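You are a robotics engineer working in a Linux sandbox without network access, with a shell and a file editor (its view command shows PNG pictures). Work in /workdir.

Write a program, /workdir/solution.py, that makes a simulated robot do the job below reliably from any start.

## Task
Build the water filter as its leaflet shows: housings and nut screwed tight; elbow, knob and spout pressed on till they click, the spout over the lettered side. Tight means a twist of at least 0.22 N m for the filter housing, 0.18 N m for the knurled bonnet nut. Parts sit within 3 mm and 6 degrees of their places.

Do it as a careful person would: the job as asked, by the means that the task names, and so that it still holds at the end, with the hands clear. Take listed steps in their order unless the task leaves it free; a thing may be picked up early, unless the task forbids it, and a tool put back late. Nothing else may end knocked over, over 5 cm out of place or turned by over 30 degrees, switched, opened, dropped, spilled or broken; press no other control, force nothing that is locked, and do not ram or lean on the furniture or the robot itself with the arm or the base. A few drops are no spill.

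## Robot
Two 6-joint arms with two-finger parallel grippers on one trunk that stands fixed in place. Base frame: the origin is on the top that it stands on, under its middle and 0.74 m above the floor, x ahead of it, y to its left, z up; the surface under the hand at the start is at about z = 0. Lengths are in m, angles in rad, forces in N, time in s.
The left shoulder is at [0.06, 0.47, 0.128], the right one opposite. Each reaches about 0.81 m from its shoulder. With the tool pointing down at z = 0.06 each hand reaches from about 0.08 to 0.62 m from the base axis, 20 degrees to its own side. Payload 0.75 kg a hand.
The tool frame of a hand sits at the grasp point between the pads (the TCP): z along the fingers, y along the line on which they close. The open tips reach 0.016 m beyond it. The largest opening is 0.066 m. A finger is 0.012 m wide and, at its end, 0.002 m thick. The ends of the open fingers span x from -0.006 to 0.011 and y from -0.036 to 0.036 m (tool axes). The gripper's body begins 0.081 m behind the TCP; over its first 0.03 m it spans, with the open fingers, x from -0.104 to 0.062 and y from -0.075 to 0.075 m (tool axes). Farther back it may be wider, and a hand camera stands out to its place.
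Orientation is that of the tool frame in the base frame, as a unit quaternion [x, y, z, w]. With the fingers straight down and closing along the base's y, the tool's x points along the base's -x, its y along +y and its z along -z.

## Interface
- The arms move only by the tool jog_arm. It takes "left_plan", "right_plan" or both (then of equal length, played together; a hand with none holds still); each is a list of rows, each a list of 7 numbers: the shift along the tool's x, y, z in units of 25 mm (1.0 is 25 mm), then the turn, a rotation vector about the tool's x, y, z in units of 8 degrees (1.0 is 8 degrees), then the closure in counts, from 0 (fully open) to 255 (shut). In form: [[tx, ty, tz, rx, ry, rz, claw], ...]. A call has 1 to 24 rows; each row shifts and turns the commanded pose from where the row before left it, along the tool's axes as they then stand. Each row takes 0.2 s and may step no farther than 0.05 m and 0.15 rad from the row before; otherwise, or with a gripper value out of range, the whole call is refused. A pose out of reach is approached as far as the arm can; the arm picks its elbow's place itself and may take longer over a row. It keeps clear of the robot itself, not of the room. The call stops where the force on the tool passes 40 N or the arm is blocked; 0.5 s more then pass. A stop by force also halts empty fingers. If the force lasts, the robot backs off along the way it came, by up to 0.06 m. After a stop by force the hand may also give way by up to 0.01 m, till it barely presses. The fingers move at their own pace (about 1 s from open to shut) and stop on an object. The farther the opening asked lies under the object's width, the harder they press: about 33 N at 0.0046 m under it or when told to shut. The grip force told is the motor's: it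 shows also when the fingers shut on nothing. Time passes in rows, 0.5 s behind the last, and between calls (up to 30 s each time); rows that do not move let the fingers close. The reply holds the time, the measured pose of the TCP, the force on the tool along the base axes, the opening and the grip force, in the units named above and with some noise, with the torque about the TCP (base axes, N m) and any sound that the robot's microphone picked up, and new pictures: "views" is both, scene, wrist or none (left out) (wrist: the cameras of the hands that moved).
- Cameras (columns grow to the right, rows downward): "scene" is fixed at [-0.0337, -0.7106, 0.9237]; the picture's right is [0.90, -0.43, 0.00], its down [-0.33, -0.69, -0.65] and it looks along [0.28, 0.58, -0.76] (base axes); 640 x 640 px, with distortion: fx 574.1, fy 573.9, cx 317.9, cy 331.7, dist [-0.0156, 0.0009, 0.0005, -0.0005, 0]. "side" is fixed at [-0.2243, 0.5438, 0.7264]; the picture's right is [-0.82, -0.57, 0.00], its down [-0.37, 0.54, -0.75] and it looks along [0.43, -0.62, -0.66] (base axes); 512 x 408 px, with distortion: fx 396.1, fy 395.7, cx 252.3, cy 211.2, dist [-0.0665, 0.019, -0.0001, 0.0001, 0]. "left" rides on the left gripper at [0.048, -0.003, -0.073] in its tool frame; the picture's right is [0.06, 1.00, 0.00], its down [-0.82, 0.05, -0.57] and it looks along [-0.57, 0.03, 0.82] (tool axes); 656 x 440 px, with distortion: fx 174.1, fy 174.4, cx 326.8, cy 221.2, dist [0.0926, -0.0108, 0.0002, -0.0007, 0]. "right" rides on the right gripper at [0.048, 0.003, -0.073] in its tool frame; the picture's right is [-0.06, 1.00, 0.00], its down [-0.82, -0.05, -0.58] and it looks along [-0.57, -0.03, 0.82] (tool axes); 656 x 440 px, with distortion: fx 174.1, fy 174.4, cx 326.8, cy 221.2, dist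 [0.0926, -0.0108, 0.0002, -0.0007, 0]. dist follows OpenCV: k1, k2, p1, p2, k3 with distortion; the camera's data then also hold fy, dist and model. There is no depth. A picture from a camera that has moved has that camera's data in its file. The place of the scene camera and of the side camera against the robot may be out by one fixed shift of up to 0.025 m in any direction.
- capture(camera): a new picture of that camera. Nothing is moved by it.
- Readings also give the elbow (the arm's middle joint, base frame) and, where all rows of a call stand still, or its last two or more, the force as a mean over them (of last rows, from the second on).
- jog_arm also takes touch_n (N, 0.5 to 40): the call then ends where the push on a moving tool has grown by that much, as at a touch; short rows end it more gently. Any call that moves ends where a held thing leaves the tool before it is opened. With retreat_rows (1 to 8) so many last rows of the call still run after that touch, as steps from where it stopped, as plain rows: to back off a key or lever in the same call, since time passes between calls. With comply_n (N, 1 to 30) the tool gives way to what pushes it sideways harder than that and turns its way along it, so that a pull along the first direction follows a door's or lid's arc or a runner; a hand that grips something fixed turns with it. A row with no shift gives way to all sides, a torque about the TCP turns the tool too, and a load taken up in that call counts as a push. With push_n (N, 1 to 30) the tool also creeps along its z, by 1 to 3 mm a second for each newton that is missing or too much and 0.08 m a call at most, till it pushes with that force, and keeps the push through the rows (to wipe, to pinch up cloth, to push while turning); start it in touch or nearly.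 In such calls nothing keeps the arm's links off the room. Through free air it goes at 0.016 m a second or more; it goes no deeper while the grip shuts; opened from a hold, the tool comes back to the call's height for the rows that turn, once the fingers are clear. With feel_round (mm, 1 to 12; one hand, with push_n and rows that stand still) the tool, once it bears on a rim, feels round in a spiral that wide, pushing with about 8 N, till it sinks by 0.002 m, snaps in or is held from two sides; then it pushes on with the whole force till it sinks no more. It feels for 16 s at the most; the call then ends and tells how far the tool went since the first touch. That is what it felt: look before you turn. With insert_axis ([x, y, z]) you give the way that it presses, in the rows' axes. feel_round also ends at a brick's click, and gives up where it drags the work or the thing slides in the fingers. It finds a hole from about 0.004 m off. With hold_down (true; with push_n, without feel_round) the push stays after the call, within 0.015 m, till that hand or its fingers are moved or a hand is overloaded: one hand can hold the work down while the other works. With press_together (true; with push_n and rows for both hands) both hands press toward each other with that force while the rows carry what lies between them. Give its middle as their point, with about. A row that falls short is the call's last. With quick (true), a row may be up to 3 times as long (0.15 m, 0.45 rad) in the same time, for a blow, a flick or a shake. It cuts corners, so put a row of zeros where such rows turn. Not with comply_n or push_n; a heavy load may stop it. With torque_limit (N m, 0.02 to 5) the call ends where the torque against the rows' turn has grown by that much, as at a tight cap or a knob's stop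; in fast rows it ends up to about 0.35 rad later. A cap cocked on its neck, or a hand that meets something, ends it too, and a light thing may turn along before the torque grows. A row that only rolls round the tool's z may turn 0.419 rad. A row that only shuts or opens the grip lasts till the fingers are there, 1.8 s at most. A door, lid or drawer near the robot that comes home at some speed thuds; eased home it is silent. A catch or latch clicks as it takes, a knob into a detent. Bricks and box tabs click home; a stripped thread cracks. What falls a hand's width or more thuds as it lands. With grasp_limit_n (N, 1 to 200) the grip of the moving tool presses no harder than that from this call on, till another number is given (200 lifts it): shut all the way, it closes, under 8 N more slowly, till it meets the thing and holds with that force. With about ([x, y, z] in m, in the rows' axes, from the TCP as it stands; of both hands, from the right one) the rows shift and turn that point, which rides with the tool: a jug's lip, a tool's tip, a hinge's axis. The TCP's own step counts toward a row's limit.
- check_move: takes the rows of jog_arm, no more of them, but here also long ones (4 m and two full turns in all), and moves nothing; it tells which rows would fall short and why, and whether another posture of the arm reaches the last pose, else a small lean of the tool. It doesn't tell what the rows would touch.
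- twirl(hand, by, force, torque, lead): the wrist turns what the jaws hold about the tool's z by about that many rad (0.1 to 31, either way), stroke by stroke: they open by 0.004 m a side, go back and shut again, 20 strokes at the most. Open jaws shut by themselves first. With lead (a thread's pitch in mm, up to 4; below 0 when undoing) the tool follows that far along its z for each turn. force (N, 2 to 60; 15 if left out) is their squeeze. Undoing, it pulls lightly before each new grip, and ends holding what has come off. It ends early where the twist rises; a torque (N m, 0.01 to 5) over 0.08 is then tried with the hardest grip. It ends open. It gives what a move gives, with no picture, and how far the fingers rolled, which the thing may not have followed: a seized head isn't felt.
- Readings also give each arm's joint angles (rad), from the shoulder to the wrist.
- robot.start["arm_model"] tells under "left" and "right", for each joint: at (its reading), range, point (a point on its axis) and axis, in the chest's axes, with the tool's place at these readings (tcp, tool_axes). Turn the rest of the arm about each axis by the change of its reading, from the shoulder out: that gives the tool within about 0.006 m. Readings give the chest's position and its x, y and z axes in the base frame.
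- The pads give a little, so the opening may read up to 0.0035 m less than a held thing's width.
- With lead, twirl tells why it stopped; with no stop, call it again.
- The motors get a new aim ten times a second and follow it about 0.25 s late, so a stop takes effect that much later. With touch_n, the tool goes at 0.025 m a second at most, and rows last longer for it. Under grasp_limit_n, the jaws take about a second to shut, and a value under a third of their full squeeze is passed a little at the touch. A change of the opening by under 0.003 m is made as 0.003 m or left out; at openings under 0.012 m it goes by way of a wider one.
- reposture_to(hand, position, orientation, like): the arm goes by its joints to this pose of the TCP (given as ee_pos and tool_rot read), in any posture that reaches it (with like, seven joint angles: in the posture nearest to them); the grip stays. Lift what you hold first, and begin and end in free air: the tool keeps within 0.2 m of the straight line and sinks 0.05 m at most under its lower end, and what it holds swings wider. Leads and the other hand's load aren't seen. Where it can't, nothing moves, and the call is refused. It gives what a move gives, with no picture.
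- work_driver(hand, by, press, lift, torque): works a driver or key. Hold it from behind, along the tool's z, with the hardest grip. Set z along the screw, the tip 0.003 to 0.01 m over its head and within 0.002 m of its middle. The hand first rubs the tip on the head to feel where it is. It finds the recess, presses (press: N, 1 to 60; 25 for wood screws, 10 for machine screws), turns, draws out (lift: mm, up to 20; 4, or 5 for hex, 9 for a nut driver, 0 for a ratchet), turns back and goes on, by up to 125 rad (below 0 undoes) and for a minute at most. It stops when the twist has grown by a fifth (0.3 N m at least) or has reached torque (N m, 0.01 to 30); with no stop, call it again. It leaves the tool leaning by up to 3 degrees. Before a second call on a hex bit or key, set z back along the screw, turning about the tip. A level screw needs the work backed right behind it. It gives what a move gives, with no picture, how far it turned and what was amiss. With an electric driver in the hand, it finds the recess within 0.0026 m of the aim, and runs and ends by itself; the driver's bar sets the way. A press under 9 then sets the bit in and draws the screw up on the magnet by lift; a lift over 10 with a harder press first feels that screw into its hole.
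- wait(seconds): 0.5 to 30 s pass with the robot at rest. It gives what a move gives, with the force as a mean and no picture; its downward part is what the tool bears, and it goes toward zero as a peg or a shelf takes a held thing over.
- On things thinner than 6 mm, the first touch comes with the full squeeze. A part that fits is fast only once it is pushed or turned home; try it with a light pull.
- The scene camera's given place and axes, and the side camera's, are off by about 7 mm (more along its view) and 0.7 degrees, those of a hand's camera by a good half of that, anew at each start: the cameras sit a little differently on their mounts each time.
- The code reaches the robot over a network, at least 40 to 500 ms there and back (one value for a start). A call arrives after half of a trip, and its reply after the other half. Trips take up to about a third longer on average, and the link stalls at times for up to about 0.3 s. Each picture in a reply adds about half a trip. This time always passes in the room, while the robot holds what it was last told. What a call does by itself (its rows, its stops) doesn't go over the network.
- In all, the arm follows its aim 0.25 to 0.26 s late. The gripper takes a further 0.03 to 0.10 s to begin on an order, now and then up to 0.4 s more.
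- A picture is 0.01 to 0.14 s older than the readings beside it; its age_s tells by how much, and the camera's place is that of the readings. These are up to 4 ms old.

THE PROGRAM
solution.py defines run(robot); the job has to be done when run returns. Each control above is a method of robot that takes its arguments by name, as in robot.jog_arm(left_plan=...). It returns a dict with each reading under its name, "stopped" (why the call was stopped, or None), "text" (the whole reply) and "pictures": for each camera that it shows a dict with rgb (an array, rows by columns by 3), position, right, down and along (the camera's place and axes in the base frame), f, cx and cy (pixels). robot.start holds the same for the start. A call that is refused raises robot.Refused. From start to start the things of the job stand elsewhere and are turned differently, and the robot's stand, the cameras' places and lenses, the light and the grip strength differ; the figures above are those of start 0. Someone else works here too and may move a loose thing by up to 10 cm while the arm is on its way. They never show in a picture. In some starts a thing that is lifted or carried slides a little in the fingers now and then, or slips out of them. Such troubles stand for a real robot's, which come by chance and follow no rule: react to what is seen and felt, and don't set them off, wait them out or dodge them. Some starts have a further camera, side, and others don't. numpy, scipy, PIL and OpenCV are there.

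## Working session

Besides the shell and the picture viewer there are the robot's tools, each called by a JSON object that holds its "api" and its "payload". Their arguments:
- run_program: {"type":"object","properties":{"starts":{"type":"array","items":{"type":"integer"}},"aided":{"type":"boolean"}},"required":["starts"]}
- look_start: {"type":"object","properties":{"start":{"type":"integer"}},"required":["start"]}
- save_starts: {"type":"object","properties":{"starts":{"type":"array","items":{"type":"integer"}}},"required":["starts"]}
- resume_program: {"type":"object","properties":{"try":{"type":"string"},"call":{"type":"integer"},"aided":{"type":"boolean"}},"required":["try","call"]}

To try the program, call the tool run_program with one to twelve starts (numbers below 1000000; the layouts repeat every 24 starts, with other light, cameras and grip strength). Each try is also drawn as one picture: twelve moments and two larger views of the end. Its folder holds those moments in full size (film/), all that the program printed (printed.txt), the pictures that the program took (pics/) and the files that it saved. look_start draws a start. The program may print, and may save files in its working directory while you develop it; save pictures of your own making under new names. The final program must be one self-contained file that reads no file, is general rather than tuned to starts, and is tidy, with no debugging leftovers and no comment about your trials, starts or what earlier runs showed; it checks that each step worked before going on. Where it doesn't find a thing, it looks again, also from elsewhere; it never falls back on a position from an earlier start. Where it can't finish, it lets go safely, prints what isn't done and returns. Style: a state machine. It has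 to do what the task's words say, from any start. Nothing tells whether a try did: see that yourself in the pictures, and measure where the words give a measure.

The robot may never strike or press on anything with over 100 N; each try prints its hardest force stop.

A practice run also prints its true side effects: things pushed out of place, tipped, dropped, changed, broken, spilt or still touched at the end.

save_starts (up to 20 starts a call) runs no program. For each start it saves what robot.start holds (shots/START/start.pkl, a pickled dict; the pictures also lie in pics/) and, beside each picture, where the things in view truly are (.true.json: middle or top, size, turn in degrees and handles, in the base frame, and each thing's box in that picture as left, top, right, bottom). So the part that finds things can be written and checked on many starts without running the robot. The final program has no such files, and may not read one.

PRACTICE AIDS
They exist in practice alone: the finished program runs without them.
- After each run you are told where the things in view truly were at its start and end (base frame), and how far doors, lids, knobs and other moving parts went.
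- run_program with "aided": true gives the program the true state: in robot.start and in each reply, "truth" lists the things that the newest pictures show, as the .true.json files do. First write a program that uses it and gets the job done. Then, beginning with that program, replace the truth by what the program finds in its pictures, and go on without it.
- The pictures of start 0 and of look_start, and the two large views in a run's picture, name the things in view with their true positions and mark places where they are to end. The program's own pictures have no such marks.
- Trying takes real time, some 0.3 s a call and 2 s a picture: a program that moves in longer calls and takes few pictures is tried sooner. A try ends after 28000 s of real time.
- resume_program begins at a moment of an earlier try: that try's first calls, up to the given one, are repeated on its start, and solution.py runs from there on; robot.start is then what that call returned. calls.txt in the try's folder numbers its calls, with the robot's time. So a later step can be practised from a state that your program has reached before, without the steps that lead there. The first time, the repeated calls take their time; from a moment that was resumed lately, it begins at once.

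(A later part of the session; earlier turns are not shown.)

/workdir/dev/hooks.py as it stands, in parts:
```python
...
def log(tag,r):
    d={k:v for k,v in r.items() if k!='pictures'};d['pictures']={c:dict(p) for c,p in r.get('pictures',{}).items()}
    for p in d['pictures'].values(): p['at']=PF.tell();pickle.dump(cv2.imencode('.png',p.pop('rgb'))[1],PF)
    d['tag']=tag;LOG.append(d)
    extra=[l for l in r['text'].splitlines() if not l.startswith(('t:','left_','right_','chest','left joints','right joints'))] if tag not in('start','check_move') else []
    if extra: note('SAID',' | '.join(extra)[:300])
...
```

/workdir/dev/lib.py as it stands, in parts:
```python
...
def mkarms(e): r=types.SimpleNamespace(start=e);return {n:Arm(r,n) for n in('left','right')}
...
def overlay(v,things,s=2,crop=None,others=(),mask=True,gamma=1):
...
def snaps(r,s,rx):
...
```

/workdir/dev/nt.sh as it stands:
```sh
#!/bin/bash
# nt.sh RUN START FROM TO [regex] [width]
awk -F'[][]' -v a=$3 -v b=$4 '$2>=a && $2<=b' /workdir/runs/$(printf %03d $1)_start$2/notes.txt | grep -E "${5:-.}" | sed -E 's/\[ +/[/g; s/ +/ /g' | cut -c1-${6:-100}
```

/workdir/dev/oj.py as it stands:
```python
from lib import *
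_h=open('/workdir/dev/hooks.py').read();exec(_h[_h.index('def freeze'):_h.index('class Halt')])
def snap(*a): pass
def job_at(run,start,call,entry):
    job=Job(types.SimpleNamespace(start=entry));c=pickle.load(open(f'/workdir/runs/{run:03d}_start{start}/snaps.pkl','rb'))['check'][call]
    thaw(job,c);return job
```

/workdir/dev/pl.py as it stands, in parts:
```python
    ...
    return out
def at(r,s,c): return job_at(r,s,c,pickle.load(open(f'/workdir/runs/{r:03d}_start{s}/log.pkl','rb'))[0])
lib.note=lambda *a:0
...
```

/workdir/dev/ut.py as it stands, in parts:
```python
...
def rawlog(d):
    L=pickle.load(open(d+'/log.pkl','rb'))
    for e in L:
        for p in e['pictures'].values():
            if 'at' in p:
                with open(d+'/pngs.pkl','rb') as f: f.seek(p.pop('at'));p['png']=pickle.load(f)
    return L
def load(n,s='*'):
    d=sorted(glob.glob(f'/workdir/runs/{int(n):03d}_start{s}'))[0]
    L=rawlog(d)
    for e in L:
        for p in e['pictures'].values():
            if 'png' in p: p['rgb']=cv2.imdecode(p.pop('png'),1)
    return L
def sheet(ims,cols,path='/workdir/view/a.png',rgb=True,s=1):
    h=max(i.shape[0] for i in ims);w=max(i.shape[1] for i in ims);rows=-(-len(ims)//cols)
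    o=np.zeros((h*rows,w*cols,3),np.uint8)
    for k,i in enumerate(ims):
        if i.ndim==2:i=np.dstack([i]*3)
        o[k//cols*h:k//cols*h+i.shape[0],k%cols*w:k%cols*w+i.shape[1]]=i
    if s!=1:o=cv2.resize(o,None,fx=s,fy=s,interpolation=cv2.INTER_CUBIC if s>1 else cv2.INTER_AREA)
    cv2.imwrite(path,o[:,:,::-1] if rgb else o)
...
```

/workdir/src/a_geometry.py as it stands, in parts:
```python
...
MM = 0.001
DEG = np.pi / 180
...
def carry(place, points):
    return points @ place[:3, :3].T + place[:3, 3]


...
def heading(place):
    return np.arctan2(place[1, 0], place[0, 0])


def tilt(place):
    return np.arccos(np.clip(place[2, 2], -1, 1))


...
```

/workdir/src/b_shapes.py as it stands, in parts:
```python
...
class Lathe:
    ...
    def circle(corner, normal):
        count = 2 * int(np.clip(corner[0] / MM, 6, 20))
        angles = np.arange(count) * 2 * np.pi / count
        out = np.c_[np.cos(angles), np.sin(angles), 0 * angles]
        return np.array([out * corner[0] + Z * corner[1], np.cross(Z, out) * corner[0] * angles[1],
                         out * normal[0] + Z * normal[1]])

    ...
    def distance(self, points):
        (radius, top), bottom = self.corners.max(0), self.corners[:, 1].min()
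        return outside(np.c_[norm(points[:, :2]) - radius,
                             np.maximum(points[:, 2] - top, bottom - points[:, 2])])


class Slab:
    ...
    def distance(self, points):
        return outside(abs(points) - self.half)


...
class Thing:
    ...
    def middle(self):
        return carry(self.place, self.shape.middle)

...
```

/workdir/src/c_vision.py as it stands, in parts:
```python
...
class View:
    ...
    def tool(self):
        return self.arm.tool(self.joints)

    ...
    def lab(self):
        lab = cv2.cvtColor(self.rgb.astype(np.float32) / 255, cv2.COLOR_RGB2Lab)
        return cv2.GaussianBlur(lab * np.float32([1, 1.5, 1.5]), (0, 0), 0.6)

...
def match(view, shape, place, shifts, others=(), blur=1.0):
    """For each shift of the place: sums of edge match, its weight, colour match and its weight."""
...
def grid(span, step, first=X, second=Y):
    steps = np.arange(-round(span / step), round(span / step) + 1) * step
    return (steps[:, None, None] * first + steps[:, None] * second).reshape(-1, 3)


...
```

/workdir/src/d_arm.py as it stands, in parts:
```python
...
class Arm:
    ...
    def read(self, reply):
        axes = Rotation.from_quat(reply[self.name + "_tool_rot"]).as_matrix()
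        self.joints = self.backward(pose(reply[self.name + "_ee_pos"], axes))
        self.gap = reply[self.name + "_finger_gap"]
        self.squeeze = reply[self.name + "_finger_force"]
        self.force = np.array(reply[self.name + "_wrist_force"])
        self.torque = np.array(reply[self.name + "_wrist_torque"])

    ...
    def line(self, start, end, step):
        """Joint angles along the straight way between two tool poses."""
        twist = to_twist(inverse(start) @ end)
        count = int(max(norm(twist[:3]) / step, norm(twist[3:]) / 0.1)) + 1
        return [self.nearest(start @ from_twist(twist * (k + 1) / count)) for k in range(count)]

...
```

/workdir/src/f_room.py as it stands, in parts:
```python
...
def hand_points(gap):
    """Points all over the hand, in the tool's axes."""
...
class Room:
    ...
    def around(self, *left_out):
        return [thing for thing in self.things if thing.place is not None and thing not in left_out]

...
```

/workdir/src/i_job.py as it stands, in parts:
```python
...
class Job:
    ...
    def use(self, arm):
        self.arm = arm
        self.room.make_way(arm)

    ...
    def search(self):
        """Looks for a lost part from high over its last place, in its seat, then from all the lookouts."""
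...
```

```bash
cd /workdir && grep -E "== (insert|bring|recover|set_down|press) (valve|stopper|housing)|TROUBLE" runs/052_start131/notes.txt | cut -c1-50; awk '/== bring valve core/{p=1} /TROUBLE/{p=0} p' runs/052_start131/notes.txt | sed -E 's/\[ +/[/g; s/ +/ /g' | cut -c1-100 | grep -v -E "SAID|CHECK" | head -64
```

```text
[347] == bring stopper t 614.4 real 1522 cpu 207 M
[353] == insert stopper t 624.8 real 1541 cpu 208 
[381] TROUBLE it does not go in
[381] == recover stopper t 672.4 real 1670 cpu 208
[383] == bring stopper t 674.8 real 1676 cpu 208 M
[387] == insert stopper t 679.3 real 1684 cpu 209 
[412] == press stopper t 714.9 real 1787 cpu 210 M
[450] == bring stopper t 779.7 real 1885 cpu 216 M
[455] == insert stopper t 788.3 real 1900 cpu 217 
[473] == press stopper t 810.1 real 1962 cpu 218 M
[502] == bring housing t 851.8 real 2036 cpu 222 M
[510] == insert housing t 864.6 real 2057 cpu 223 
[594] == bring housing t 1014.1 real 2353 cpu 232 
[602] == insert housing t 1027.3 real 2372 cpu 233
[675] == bring valve core t 1159.8 real 2714 cpu 2
[682] == insert valve core t 1170.8 real 2732 cpu 
[717] TROUBLE it does not go in
[717] == recover valve core t 1230.1 real 2920 cpu
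[719] == bring valve core t 1232.4 real 2927 cpu 2
[723] == insert valve core t 1237.0 real 2935 cpu 
[734] == press valve core t 1251.0 real 2962 cpu 2
[675] == bring valve core t 1159.8 real 2714 cpu 241 MB 294
[678] travel 27 margin 0 ends [25. 20.]
[680] hold [-0.3 0.1 0.6 -0.4 -0.6 0.5] [0.42 0.4 ] gap 0.0144
[680] base moved [-0.4 -0.5 -0.2 0.9 -1. 0.6] [0.557]
[682] hold [0.1 -0. -0.1 -0.2 -0.6 0.2] [0.43 0.42] gap 0.0144
[682] base moved [-0.1 0.2 -0.1 1.4 -1.6 -1.5] [0.538]
[682] == insert valve core t 1170.8 real 2732 cpu 242 MB 294
[682] creep [-0.3 -0.5 -8.5]
[683] creep [-0.4 -1.4 -1.9]
[684] creep [0.4 -0.3 1. ]
[684] sink [-0.2 -0.5 53. ] 0.1 [1.4 -0.9 1.9] [0.17 0.02 0.19]
[685] sink [-0. -0.8 51.5] 0.1 [-0.6 -2.7 6.9] [-0.14 0.1 -0.11]
[686] sink [-0.2 -0.1 51.2] 0.1 [-1.6 -6.6 9.7] [0.16 0.24 0.04]
[687] peck [-0.7 0.7 54. ] [-3.4 1.5 51.9] [-0.5 0.7 9.8]
[688] peck [-0.7 0.7 54. ] [0.2 1. 51.4] [-1. -0.8 9.6]
[689] peck [-1.2 0.8 54. ] [-0.3 -0.4 50.6] [-1.2 0.6 8.2]
[690] peck [-1.3 1.1 54. ] [-0.6 -0.5 51.3] [-2.9 -1. 9.4]
[691] peck [-1.3 1.1 54. ] [-0.8 1.7 51.7] [-0.3 1.1 6.5]
[692] peck [1.2 -0.6 54. ] [1.3 -0.7 49.1] [-0.3 -0.5 4.4]
[692] sink [1.3 -0.7 49.1] 0.1 [-0.3 -0.5 4.4] [-0.24 -0.03 -0.18]
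[693] sink [1.2 -0.6 48.9] 0.1 [0.3 -0.3 4.1] [-0.21 0.01 -0.19]
[694] peck [-1. 1. 54.] [-2.4 0.6 51.7] [-1.9 -1.4 9.6]
[695] peck [-1. 1. 54.] [-2.6 2.3 51.5] [-0.5 0.4 9. ]
[696] peck [-1. 1. 54.] [-2. 1.6 51.7] [-0.4 0.9 8.9]
[697] peck [-1. 1. 54.] [-1.6 1.8 51.6] [-1.1 0.3 10.3]
[698] peck [-0.7 0.8 54. ] [0.6 -0.6 49.1] [-1.4 1.7 5.2]
[699] peck [-0.7 0.8 54. ] [0.2 -0.6 48.5] [-0.8 -0.4 4.7]
[700] peck [-0.7 0.8 54. ] [0.3 -0.3 50. ] [-1.9 -1.2 8.6]
[701] peck [-0.7 0.8 54. ] [-1.4 2.2 51.7] [-1.4 1.2 9.1]
[702] peck [-0.7 0.8 54. ] [0.4 1.5 51.2] [-3.3 -3.7 12.3]
[703] peck [-0.9 0.8 54. ] [-0.8 -0.2 51.1] [-3.3 -1.4 10.3]
[704] peck [-1. 1. 54.] [-1.4 1.9 51.6] [-0.3 1.2 9.2]
[705] peck [-0.7 0.8 54. ] [-0.9 1.3 51.6] [-0.8 -0.7 8.7]
[706] peck [-1.9 -0.5 54. ] [-0.9 -0.8 50.8] [-1.3 -5.1 10.3]
[707] peck [-1.9 3.6 54. ] [-2.5 3.4 51.4] [-0.5 1.7 7. ]
[708] peck [-0.1 2.8 54. ] [-0.4 3.7 51.5] [1. -2.8 8.9]
[709] peck [-0.4 0.6 54. ] [0.1 1.4 51.4] [-3. -1.1 12.6]
[710] peck [-3.7 1.6 54. ] [-3.1 2. 51.3] [-0.9 2.3 6.7]
[711] peck [-2.1 -0.6 54. ] [-2.5 -0.7 51.2] [0.6 -8.4 8.1]
[712] peck [1.6 0.9 54. ] [1.6 0.7 50.9] [0.1 0. 8.3]
[713] peck [-0.8 0.5 54. ] [-0.1 -0.2 50.1] [-0.8 0.3 6. ]
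[714] peck [0.4 -2.3 54. ] [0.7 -1. 48.5] [0. 2.2 4. ]
[715] peck [-3.9 3.3 54. ] [-4.4 1.3 51.6] [-0.7 2.7 6.7]
[716] peck [-3.9 3.3 54. ] [-3.7 2.9 51.7] [-1. 1.1 5. ]
[717] peck [0.4 2.7 54. ] [0. 3.5 51.7] [0.2 1.5 7.8]
[719] == bring valve core t 1232.4 real 2927 cpu 242 MB 294
[720] travel 1 margin 4 ends [14. 20.]
[721] hold [-0.2 0.1 -0.2 -0.1 4.2 0.2] [0.42 0.39] gap 0.0144
[721] base moved [0. -0.3 -0.2 1.2 -0.8 1. ] [0.561]
[723] hold [-0.2 0.2 0.3 -0. 4.9 0.1] [0.42 0.39] gap 0.0144
[723] base moved [-0. 0.1 -0. 0.9 -0.4 -0.1] [0.566]
[723] == insert valve core t 1237.0 real 2935 cpu 243 MB 294
[723] creep [-0.5 0.6 -10.1]
[724] creep [-0.4 1.1 -4.9]
[725] creep [-0.1 0.2 -0.1]
[725] sink [0.1 0.1 54.1] 0.1 [-0.7 1.8 5.4] [-0.25 0.05 -0.23]
[726] sink [-0.2 0.1 51.6] 0.1 [-1.1 1.8 5.1] [-0.29 0.01 -0.22]
[727] sink [0.4 -0. 48.5] 0.1 [-1. 1.6 5.7] [-0.28 -0.01 -0.19]
[728] sink [0.2 -0.1 47.3] 0.1 [-1.5 2.1 4.2] [-0.26 0.03 -0.21]
[729] hold [-0.6 -0. 0.2 0.1 4.2 -0.1] [0.37 0.35] gap 0.0144
[729] sink [0.2 -0.1 47.3] 0.1 [-0.2 1.1 5.1] [-0.28 -0.01 -0.23]
[730] sink [0.2 -0.2 42.2] 0.1 [-1.3 0.6 5.9] [-0.31 0. -0.2 ]
[731] sink [0.2 -0.4 40.4] 0.1 [-0.7 -0.2 6.6] [-0.28 0.07 -0.24]
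[731] end 40.7 [-0.7 -0.2 6.6] [-0.28 0.07 -0.24]
```

```bash
cd /workdir && f(){ dev/nt.sh 52 $1 $2 $3 'sink|peck|hold|host|TROUB|pressed|PRESS' 100 | sed -E 's/peck \[[^]]*\]/peck/' | awk '{printf "%s%s",$0,(NR%2?"  |  ":"\n")}'; echo; }; f 131 350 412; grep -E "== (insert|set_down|press) (valve|housing)|TROUBLE" runs/052_start130/notes.txt | cut -c1-50
```

```text
[351] hold [0.6 -0. -0.8 0.1 -0.9 -0. ] [0.5 0.49] gap 0.0124  |  [351] host [-1.034 -0.844 -0. ]
[353] hold [0.7 -0.1 -0.4 0.1 -1. -0.1] [0.48 0.49] gap 0.0124  |  [355] sink [1.8 0.1 131. ] 0.1 [3.9 13.9 4. ] [-0.28 0.2 -0.01]
[356] sink [1.2 -0.4 128. ] 0.1 [4.2 18.4 6.9] [-0.32 0.01 0.02]  |  [357] sink [0.8 -0.4 128.1] 0.1 [4.3 12.1 4.7] [-0.36 0.04 0. ]
[358] peck [-0.8 -0.5 128.1] [3.1 16.4 8.1]  |  [359] peck [0.8 -0.8 129.7] [2. 8.7 4.5]
[360] peck [-0.9 0.4 130.4] [1.6 7.5 4.3]  |  [361] peck [1.9 -0.5 128. ] [3.5 14.2 5.5]
[362] peck [0.2 -0.8 127.9] [2.7 16.5 6.8]  |  [363] peck [2. -1.9 128.5] [2.2 9.1 4.3]
[364] peck [-1. -1.5 127.8] [4.1 16.7 8.1]  |  [365] peck [0.4 0.4 127.6] [3.1 13.4 5. ]
[366] peck [-2.1 0.2 128.3] [3.2 10.7 4.4]  |  [367] peck [0.7 -0.9 127.9] [2.6 13.5 5.6]
[368] peck [0.4 -1.3 128. ] [3.7 12.1 4.4]  |  [369] peck [3.7 -1.6 128.4] [2.3 10.2 4.2]
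[370] peck [1.2 -0.3 128. ] [2.9 14.4 4.9]  |  [371] peck [-2.4 -0.7 128.2] [3.8 17.4 6.6]
[372] peck [-0.8 0.8 127.7] [4.2 17.2 6.7]  |  [373] peck [0.2 -2.2 128.9] [2.3 9.4 3.3]
[374] peck [3.2 -0.3 129.1] [1.8 8. 4.4]  |  [375] peck [1.9 0.6 127.8] [2.3 12.4 6.3]
[376] peck [0.6 1.4 128.6] [3. 11.4 3.9]  |  [377] peck [-1.5 2. 130.1] [1.2 9.3 4.1]
[378] peck [0.1 -0.6 130.6] [2.2 6.6 4.2]  |  [379] peck [1.1 -1.7 128.6] [2.4 9.2 4.1]
[380] peck [-3.5 -0.8 129.5] [2.4 10.1 3.4]  |  [381] peck [-3.6 -0.1 128.8] [3.6 15.4 7.4]
[381] TROUBLE it does not go in  |  [385] hold [0.3 -0.1 -0.8 -0. -0.6 0. ] [0.57 0.56] gap 0.0124
[385] host [0.395 -1.188 0. ]  |  [387] hold [0.1 -0. -0.2 0. -0.4 -0. ] [0.58 0.58] gap 0.0124
[393] sink [-0.2 0.8 133.2] 0.1 [2.6 10.4 16.2] [-0.3 0.02 -0.01]  |  [394] sink [-0.1 0.7 133.1] 0.1 [2.7 12.6 12.3] [-0.19 0.08 -0.02]
[395] peck [2.9 0.9 133.1] [-1.4 -6. 5.9]  |  [396] peck [2.2 0.5 133.1] [3.4 12. 12.6]
[397] peck [3.9 0.5 132.8] [2.9 11.4 13.2]  |  [398] peck [2.3 -1.2 132.9] [2. 5.6 10.1]
[399] peck [1.2 -1.1 132.6] [2.6 11.6 12.1]  |  [400] peck [1.4 -0.4 132.5] [2.8 11.6 12.6]
[401] peck [1.2 0.4 132.6] [1.7 12.3 13.2]  |  [402] peck [3.4 -0. 132.4] [2.7 11.7 12.4]
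[403] peck [1.8 0.8 132.4] [2.6 6.9 9.4]  |  [404] peck [4.2 -0.4 132.3] [1.3 6.5 10.9]
[405] peck [1.1 2.6 131.8] [2.7 11.8 13.2]  |  [405] sink [1.1 2.6 131.8] 0.1 [2.7 11.8 13.2] [-0.46 0.27 0. ]
[406] sink [2.3 2.3 121.2] 0.1 [-0.3 2.9 5.4] [-0.22 -0.03 -0.03]  |  [407] hold [0.1 -0.2 -1.9 0.2 -1.1 -0.1] [0.56 0.54] gap 0.0128
[407] sink [2.4 2.3 121. ] 0.1 [0.8 2.1 5.2] [-0.18 -0.01 -0.02]  |  [408] sink [1.3 -0.6 119.7] 0.1 [1.1 7.9 17.8] [-0.33 0.06 -0.02]
[409] sink [1.2 -0.7 119.7] 0.1 [0.3 -0.9 13.7] [-0.25 0.12 0.05]  |  [412] PRESS left 1.8 0

[396] TROUBLE stopped in row 2 (right hand): the f
[442] TROUBLE stopped in row 2 (right hand): the f
[556] == insert housing t 867.9 real 1854 cpu 255 
[629] == insert housing t 996.6 real 2111 cpu 264 
[657] TROUBLE it does not go in
[668] == insert housing t 1052.8 real 2285 cpu 266
[755] == insert valve core t 1195.3 real 2567 cpu 
[786] TROUBLE it does not go in
[792] == insert valve core t 1245.5 real 2754 cpu 
[805] == press valve core t 1259.0 real 2784 cpu 2
[818] TROUBLE it does not go home
[868] == set_down valve core t 1364.8 real 2961 cp
[870] TROUBLE it has slipped in the fingers
[872] == set_down valve core t 1374.8 real 2978 cp
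[913] == set_down valve core t 1462.2 real 3099 cp
[962] == insert valve core t 1547.8 real 3212 cpu 
[986] == press valve core t 1580.5 real 3304 cpu 3
```

```bash
cd /workdir && f(){ dev/nt.sh 52 $1 $2 $3 "$4" 100 | sed -E 's/peck \[[^]]*\]/peck/' | awk '{printf "%s%s",$0,(NR%2?"  |  ":"\n")}'; echo; echo; }; R='sink|peck|hold|host|TROUB|pressed|PRESS'; f 130 378 446 'PLAN|creep|moved|TROUB|STUDY'; f 130 446 500 'PLAN|STUDY'; f 130 620 680 $R; f 130 750 770 $R;  f 130 786 820 $R
```

```text
[378] creep [0.3 -0.2 -0.8]  |  [388] base moved [0.2 -0. -0.2 0.6 1.2 0. ] [0.684]
[392] PLAN stopper right 0.8 leeway 16.0 tips 13.5 lean 0 yaws 135 12 rest False  |  [394] part moved [-0.1 -0.1 0.1 -0.2 0.2 -0. ] [0.497]
[396] TROUBLE stopped in row 2 (right hand): the force on the tool passed its limit at 42 N (the rea  |  [412] base moved [-0.1 0.4 0.2 2.1 1.1 3.8] [0.514]
[435] STUDY stopper 0.55 (array([251., -378., 25.]), 0)  |  [437] PLAN stopper right 0.8 leeway 16.0 tips 13.5 lean 0 yaws 135 12 rest False
[440] part moved [0.3 -0.5 0.1 -0.2 0.2 -0. ] [0.516]  |  [442] TROUBLE stopped in row 2 (right hand): the force on the tool passed its limit at 41 N (the rea


[482] STUDY stopper 0.53 (array([251., -378., 24.]), 0)  |  [484] PLAN stopper right 1.1 leeway 16.0 tips 13.5 lean 0 yaws -60 12 rest False


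[625] hold [-0.3 0. 0.3 -0.1 0.1 0. ] [0.6 0.6] gap 0.0367  |  [629] hold [-0. -0. 0.2 -0.2 0. -0. ] [0.62 0.62] gap 0.0367
[631] sink [-0.2 1.2 46.3] 0.1 [3.4 -10.8 4. ] [0.31 0.08 -0.07]  |  [632] sink [-0.3 1. 43.5] 0.1 [2.7 -4.4 4.7] [0.3 0. -0.03]
[633] sink [-0.3 1. 43.5] 0.1 [3.1 -6.9 5.2] [0.34 -0.08 0. ]  |  [634] peck [-0.1 1. 43.6] [4.5 -12.2 10. ]
[635] peck [0.2 0.2 43.7] [3.4 -9.6 6.3]  |  [636] peck [-0.5 0. 43.8] [5.4 -12. 9. ]
[637] peck [0.7 -1.2 43.9] [3.4 -7.3 4.6]  |  [638] peck [1.8 1. 44.3] [3.4 -10.1 7. ]
[639] peck [-0.5 -0.7 43.8] [3.8 -11.2 8.4]  |  [640] peck [-0.1 0.5 43.8] [3.7 -10.5 10.6]
[641] peck [3.1 1. 47.4] [4. -11.7 11.3]  |  [642] peck [0.9 1.3 44.1] [3.3 -12.8 8.5]
[643] peck [-0.1 1.4 45.6] [2. -5.7 3.4]  |  [644] peck [-1.2 -0.6 44.5] [3.4 -8.5 2.5]
[645] peck [0.3 1.5 44.6] [3.3 -12.1 9. ]  |  [646] peck [1.1 -0.2 45.8] [2.4 -6.6 4.4]
[647] peck [0.6 -1.7 44.8] [4.2 -11.3 8.9]  |  [648] peck [0.8 0.5 46.4] [1.7 -6.1 4.3]
[649] peck [0.5 0.9 44.8] [3.9 -11.8 9.6]  |  [650] peck [0.3 3.1 45.2] [1.3 -5.1 5.9]
[651] peck [-1.7 0.2 48.4] [2.3 -10.1 12.3]  |  [652] peck [-1. -0.4 48.4] [1.3 -1.8 8.5]
[653] peck [-0.5 -2.6 48.7] [2.5 -8.7 13.7]  |  [654] peck [0.4 1. 44.8] [2.4 -6.2 7.1]
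[655] peck [0.4 1.5 44.9] [3.8 -12. 9.8]  |  [656] peck [1.8 1.8 45.1] [1.6 -6. 4.8]
[657] peck [0.8 -0.8 45.2] [4.5 -12.7 10. ]  |  [657] TROUBLE it does not go in
[661] hold [-0.1 0.1 4.1 -0.3 -0.2 -0. ] [0.41 0.54] gap 0.0367  |  [668] hold [-0.4 0.1 0. 0.1 -0.1 -0. ] [0.57 0.59] gap 0.0367
[669] sink [-0.7 -0.6 43.5] 0.1 [4.1 -13.1 3.3] [0.23 0.17 -0.02]  |  [670] sink [-0.1 0.4 41.4] 0.1 [4.9 -16. 6.3] [0.73 0.14 0.02]
[671] hold [-0.3 0. 0.3 0.1 0.1 -0. ] [0.61 0.6 ] gap 0.0367  |  [671] sink [-0.1 0.4 41.4] 0.1 [4.1 -13. 4.5] [0.62 0.16 -0.01]
[672] sink [0.5 0.6 41.3] 0.1 [1. -5.1 9.3] [0.48 -0.02 0. ]  |  

[753] hold [0.1 -0.1 -0.2 0.1 0. 0.1] [0.48 0.47] gap 0.0144  |  [755] hold [0.5 -0. -0.9 0.1 0.6 0.1] [0.41 0.39] gap 0.0144
[757] sink [0.1 0.4 54.9] 0.1 [1.1 0.4 4.5] [-0.28 0.11 0.15]  |  [758] sink [0.2 0.3 53.1] 0.1 [0.9 0.5 4.9] [-0.31 0.11 0.18]
[759] sink [0.2 0.3 51.8] 0.1 [0.2 -0.1 3.8] [-0.27 0.1 0.14]  |  [760] sink [0. 0.1 50.3] 0.1 [2.9 2. 5.1] [-0.28 0.09 0.17]
[761] sink [0.4 -0. 49.3] 0.1 [1.3 1.9 4.1] [-0.29 0.11 0.13]  |  [762] sink [0.4 -0. 49.2] 0.1 [1.7 0.5 4.6] [-0.29 0.11 0.1 ]
[763] peck [0.4 -0.2 48.6] [0.6 3.3 5.4]  |  [764] peck [1.4 -0.7 52.1] [-0.7 0.2 11.5]
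[765] peck [1.5 0.7 52.1] [-0.6 -0.3 11.6]  |  [766] peck [1.7 0.8 51.9] [2.1 0.4 14.5]
[767] peck [1.8 0.3 51.8] [1. 0.8 13.1]  |  [768] peck [2.3 -0.2 51.6] [2. 4.5 13.6]
[769] peck [3.4 -0.1 51.5] [1.5 3.5 13.6]  |  [770] peck [-0.5 -0. 50.9] [1.4 1.9 8.9]


[786] peck [-0.2 -1.4 50.9] [1. 1.6 7.2]  |  [786] TROUBLE it does not go in
[790] hold [1. 0. 7.8 0. 1. 0. ] [0.1 0.23] gap 0.0144  |  [792] hold [-0.8 0.1 1.1 -0.1 -0. 0. ] [0.35 0.34] gap 0.0144
[796] sink [-0.4 -0.5 53.8] 0.1 [1.9 2.3 4.2] [-0.22 0.2 0.08]  |  [797] sink [0.4 0.9 50.5] 0.1 [1.2 2.1 5.2] [-0.26 0.12 0.11]
[798] sink [0.1 2. 48.5] 0.1 [0.4 1.2 5.5] [-0.26 0.1 0.18]  |  [799] hold [-0.2 0.1 0.8 -0. 0.9 0. ] [0.37 0.35] gap 0.0144
[799] sink [0.2 1.8 48.1] 0.1 [0.7 0.8 4.3] [-0.28 0.05 0.15]  |  [800] sink [-0.2 2.5 45. ] 0.1 [-0.3 -0.6 5.2] [-0.33 0.1 0.16]
[801] sink [-1.3 3.3 44.9] 0.1 [0.7 0.8 8.7] [-0.3 0.18 0.15]  |  [802] sink [-1.4 3.4 44.9] 4.1 [2.4 3.2 12.2] [-0.25 0.15 0.07]
[805] PRESS right 2.2 -10  |  [811] sink [-0.3 -0.1 93.5] 0.1 [0.7 1.5 4.5] [-0.31 0.03 0.04]
[812] sink [-0.4 0.4 89.4] 0.1 [0.6 1.1 4.4] [-0.22 0.18 -0.05]  |  [813] sink [0.3 -0.1 84.4] 0.1 [-0.6 -3.3 1.4] [0.24 -0.05 -0.04]
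[814] sink [0.3 0.4 79.9] 0.1 [0.1 1.2 4.1] [-0.24 0.17 -0.01]  |  [815] sink [0.2 0.6 76. ] 0.1 [0.9 2.1 4.5] [-0.24 0.19 0.05]
[816] sink [-0. -0.3 71.8] 0.1 [-1.3 -2. 1.6] [0.08 -0.16 0.05]  |  [817] sink [-0.1 -0.5 70.8] 0.1 [0. -0.2 4.1] [-0.21 0.19 -0.04]
[817] pressed 24.8 [0. -0.2 4.1]  |  [818] TROUBLE it does not go home
```

```bash
cd /workdir/dev && export OMP_NUM_THREADS=1 OPENBLAS_NUM_THREADS=1 && cat > _x.py <<'E'
from oj import *
L=rawlog('/workdir/runs/052_start130')
job=job_at(52,130,392,L[0]);a=job.arms[1]
for t in job.room.things:
    if t.kind in('spout','rack','leaflet','stopper','knob'): print(t.kind,np.round(t.middle()/MM),round(heading(t.place)/DEG),round(tilt(t.place)/DEG))
ims=[]
for i in (394,395,396,442):
    a.read(L[i]);T=a.tool();print(i,np.round(T[:3,3]/MM),round(heading(-T)/DEG),a.force,a.torque,a.gap)
    P=hand_points(a.gap)
    for t in job.room.around():
        d=t.distance(carry(T,P))
        if d.min()<.04: print('   ',t.kind,round(d.min()/MM),np.round(P[d.argmin()]/MM))
for v,p,T in snaps(52,130,'stopper hover #394'): ims.append(overlay(v,[t for t in T if t.kind in('spout','stopper','leaflet')],2,mask=False))
sheet(ims,1)
E
python _x.py
```

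```text
leaflet [ 469. -409.  135.] 5 0
rack [ 246. -343.   11.] -80 0
stopper [200.  38. 131.] 12 0
stopper [ 251. -378.   24.] 0 0
knob [ 348. -338.   12.] 0 0
spout [ 248. -451.   72.] -30 0
394 [ 252. -377.   79.] 135 [ 1.3 -0.5  4.4] [-0.15  0.21 -0.01] 0.039
    stopper 30 [ 1. 20. 16.]
    spout 21 [ 21.  37. -46.]
395 [ 251. -377.   68.] 135 [ 1.  -0.3  4.7] [-0.08  0.12 -0.02] 0.0285
    rack 30 [ 7. 16. 16.]
    stopper 18 [ 1. 14. 16.]
    spout 19 [ 23.  35. -56.]
396 [ 252. -375.   60.] 134 [-1.7  0.   3.8] [-0.3  -0.21 -0.01] 0.0285
    rack 22 [-5. 16. 16.]
    stopper 10 [ 1. 14. 16.]
    spout 18 [ 50.  17. -66.]
442 [ 252. -375.   60.] 134 [-1.5  0.   4.4] [-0.42 -0.01 -0.03] 0.0285
    rack 22 [-5. 16. 16.]
    stopper 10 [ 1. 14. 16.]
    spout 18 [ 50.  17. -66.]
```

View /workdir/view/a.png

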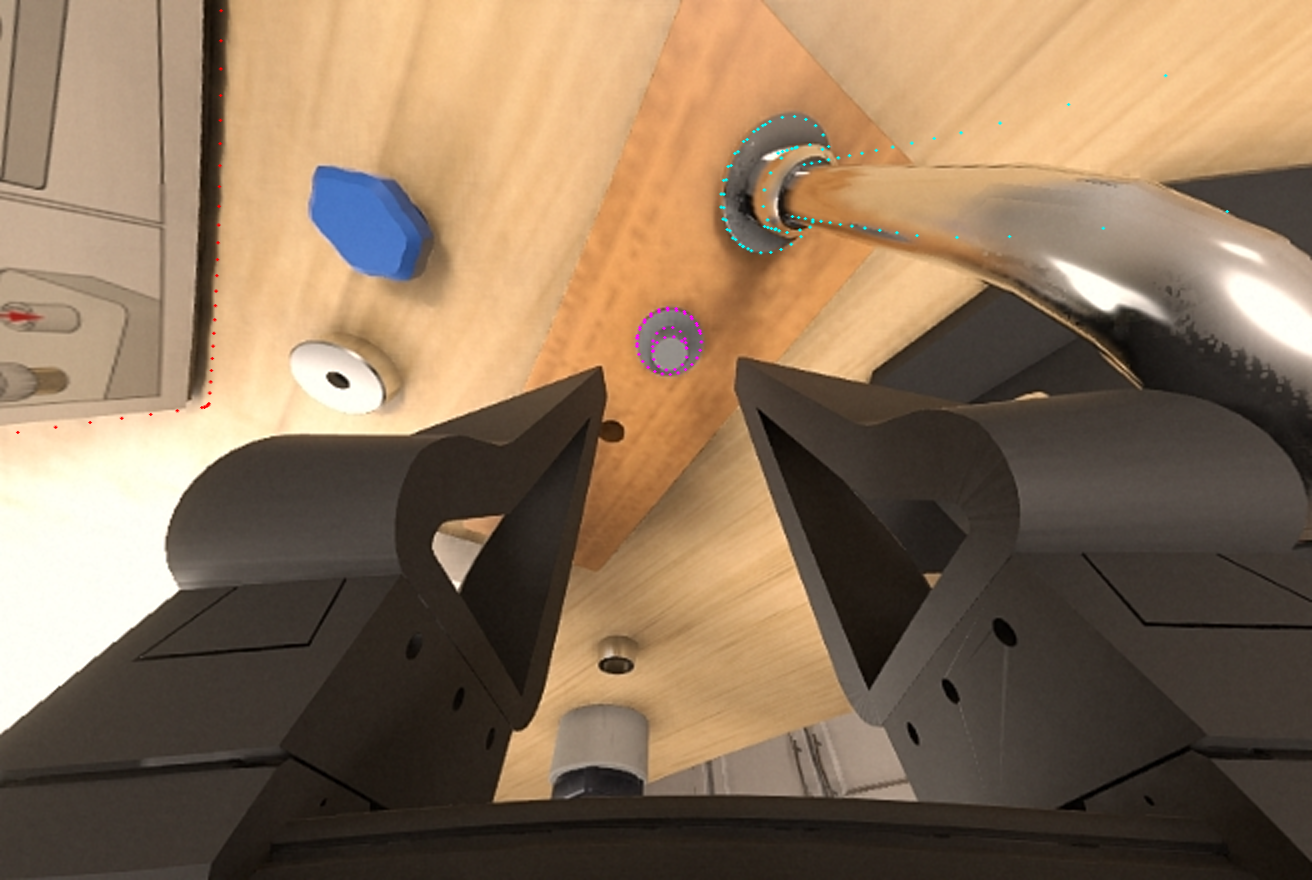

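```bash
cd /workdir/dev && export OMP_NUM_THREADS=1 OPENBLAS_NUM_THREADS=1 && cat > _x.py <<'E'
from oj import *
import matplotlib;matplotlib.use('Agg');import matplotlib.pyplot as plt
kind=sys.argv[1];S=list(range(126,136));fig,ax=plt.subplots(5,2,figsize=(16,13))
for s,A in zip(S,ax.flat):
    d=f'/workdir/runs/052_start{s}';L=pickle.load(open(d+'/log.pkl','rb'));N=open(d+'/notes.txt').read()
    i1=int(re.findall(r'\[(\d+)\] == inspect '+kind,N)[0]);i0=max(i for i in map(int,re.findall(r'\[(\d+)\] == screw '+kind,N)) if i<i1)
    sw=re.search(r'\[%d\] SWEEP (\w+) (.*)'%i0,N);a=mkarms(L[0])[sw[1]];R=[]
    for i in range(i0,i1+1):
        if 't' in L[i] and L[i]['tag']=='jog_arm': a.read(L[i]);R.append((i,-a.torque@a.tool()[:3,2],a.squeeze,a.joints[5]))
    R=np.array(R)[-90:];A.plot(R[:,0],R[:,1],'k-',lw=.3);A.scatter(R[:,0],R[:,1],c=['r' if q>24 else 'orange' if q>5 else 'b' for q in R[:,2]],s=14);A.set_title(f'{s} {sw[1]} {sw[2]}');A.grid();A.set_ylim(-.3,.7)
plt.tight_layout();plt.savefig('/workdir/view/a.png',dpi=80)
E
python _x.py bonnet
```

```text
Traceback (most recent call last):
  File "/workdir/dev/_x.py", line 2, in <module>
    import matplotlib;matplotlib.use('Agg');import matplotlib.pyplot as plt
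    ^^^^^^^^^^^^^^^^^
ModuleNotFoundError: No module named 'matplotlib'
```

View /workdir/view/a.png

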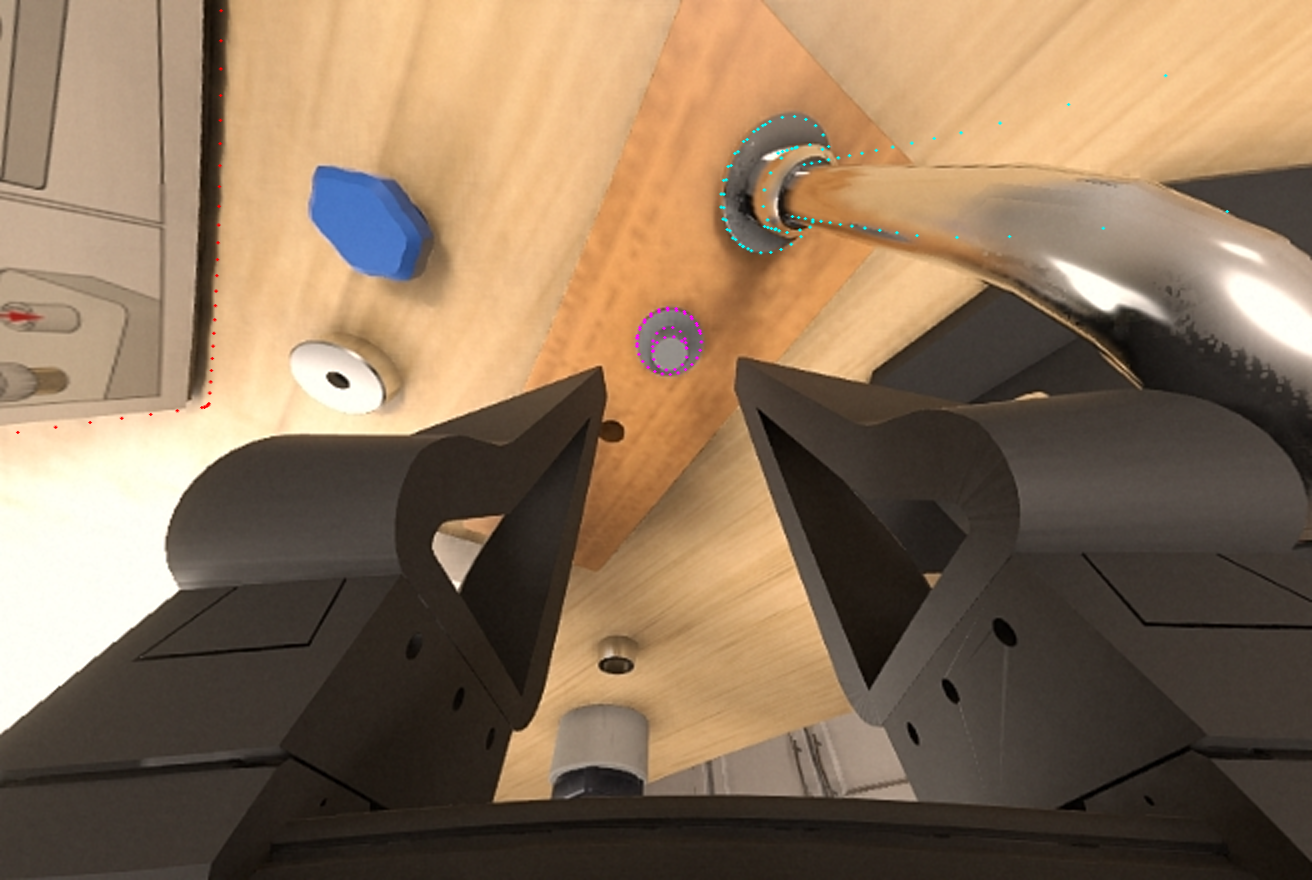

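```bash
cd /workdir/dev && export OMP_NUM_THREADS=1 OPENBLAS_NUM_THREADS=1 && cat > tq.py <<'E'
from oj import *
kind=sys.argv[2];ims=[]
for d in sorted(glob.glob('/workdir/runs/%03d_start*'%int(sys.argv[1]))):
    L=pickle.load(open(d+'/log.pkl','rb'));N=open(d+'/notes.txt').read();o=int(re.match(r'\[(\d+)',N)[1])
    I=re.findall(r'\[(\d+)\] == inspect '+kind,N)
    if not I: continue
    i1=int(I[0]);i0=max(i for i in map(int,re.findall(r'\[(\d+)\] == screw '+kind,N)) if i<i1)
    sw=re.search(r'\[%d\] SWEEP (\w+) (.*)'%i0,N);a=mkarms(L[0])[sw[1]];R=[]
    for i in range(i0-o,i1-o+1):
        if 't' in L[i] and L[i]['tag']=='jog_arm': a.read(L[i]);R.append((i,-a.torque@a.tool()[:3,2],a.squeeze,a.joints[5]))
    R=np.array(R)[-100:];im=np.full((220,720,3),255,np.uint8);y=lambda t:int(160-t*200)
    for t in np.arange(-.2,.8,.1): cv2.line(im,(0,y(t)),(720,y(t)),(0,0,0) if abs(t)<.01 else (220,220,220))
    for k,r in enumerate(R): cv2.circle(im,(10+7*k,y(r[1])),3,(255,0,0) if r[2]>24 else (255,170,0) if r[2]>5 else (0,0,255),-1)
    ims.append(lab(im,f'{d[-3:]} {sw[1]} {sw[2][:12]}'))
sheet(ims,2)
E
python tq.py 52 bonnet
```

```text
(no output)
```

View /workdir/view/a.png

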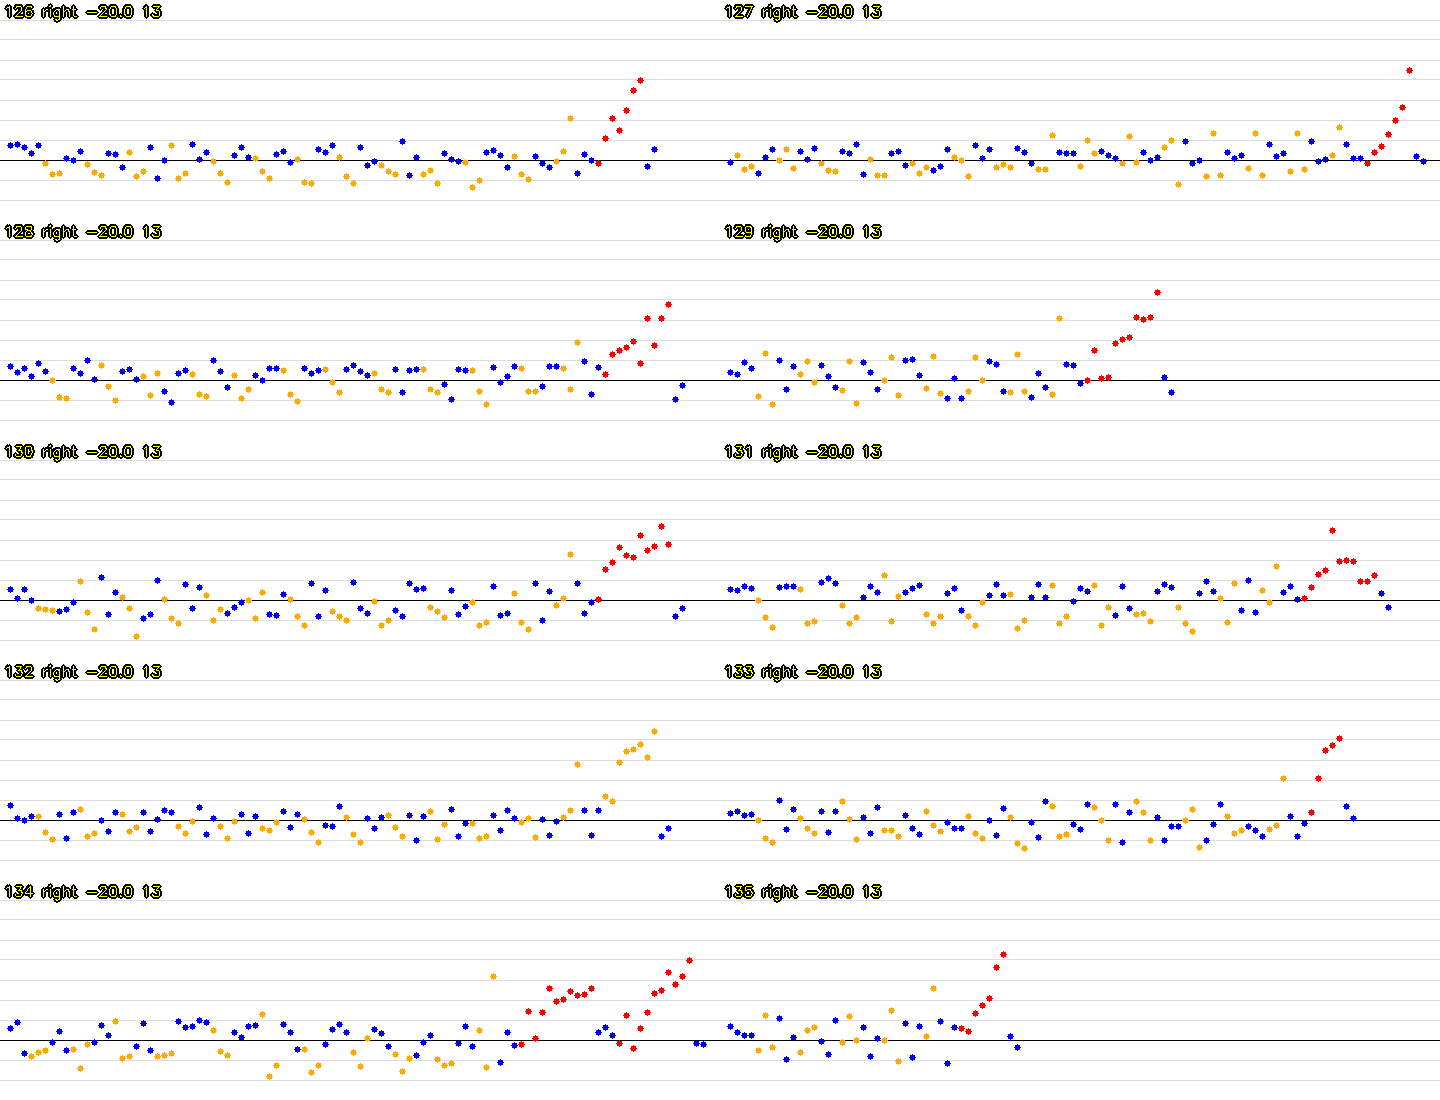

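```bash
cd /workdir/dev && export OMP_NUM_THREADS=1 OPENBLAS_NUM_THREADS=1 && python tq.py 52 housing
```

```text
(no output)
```

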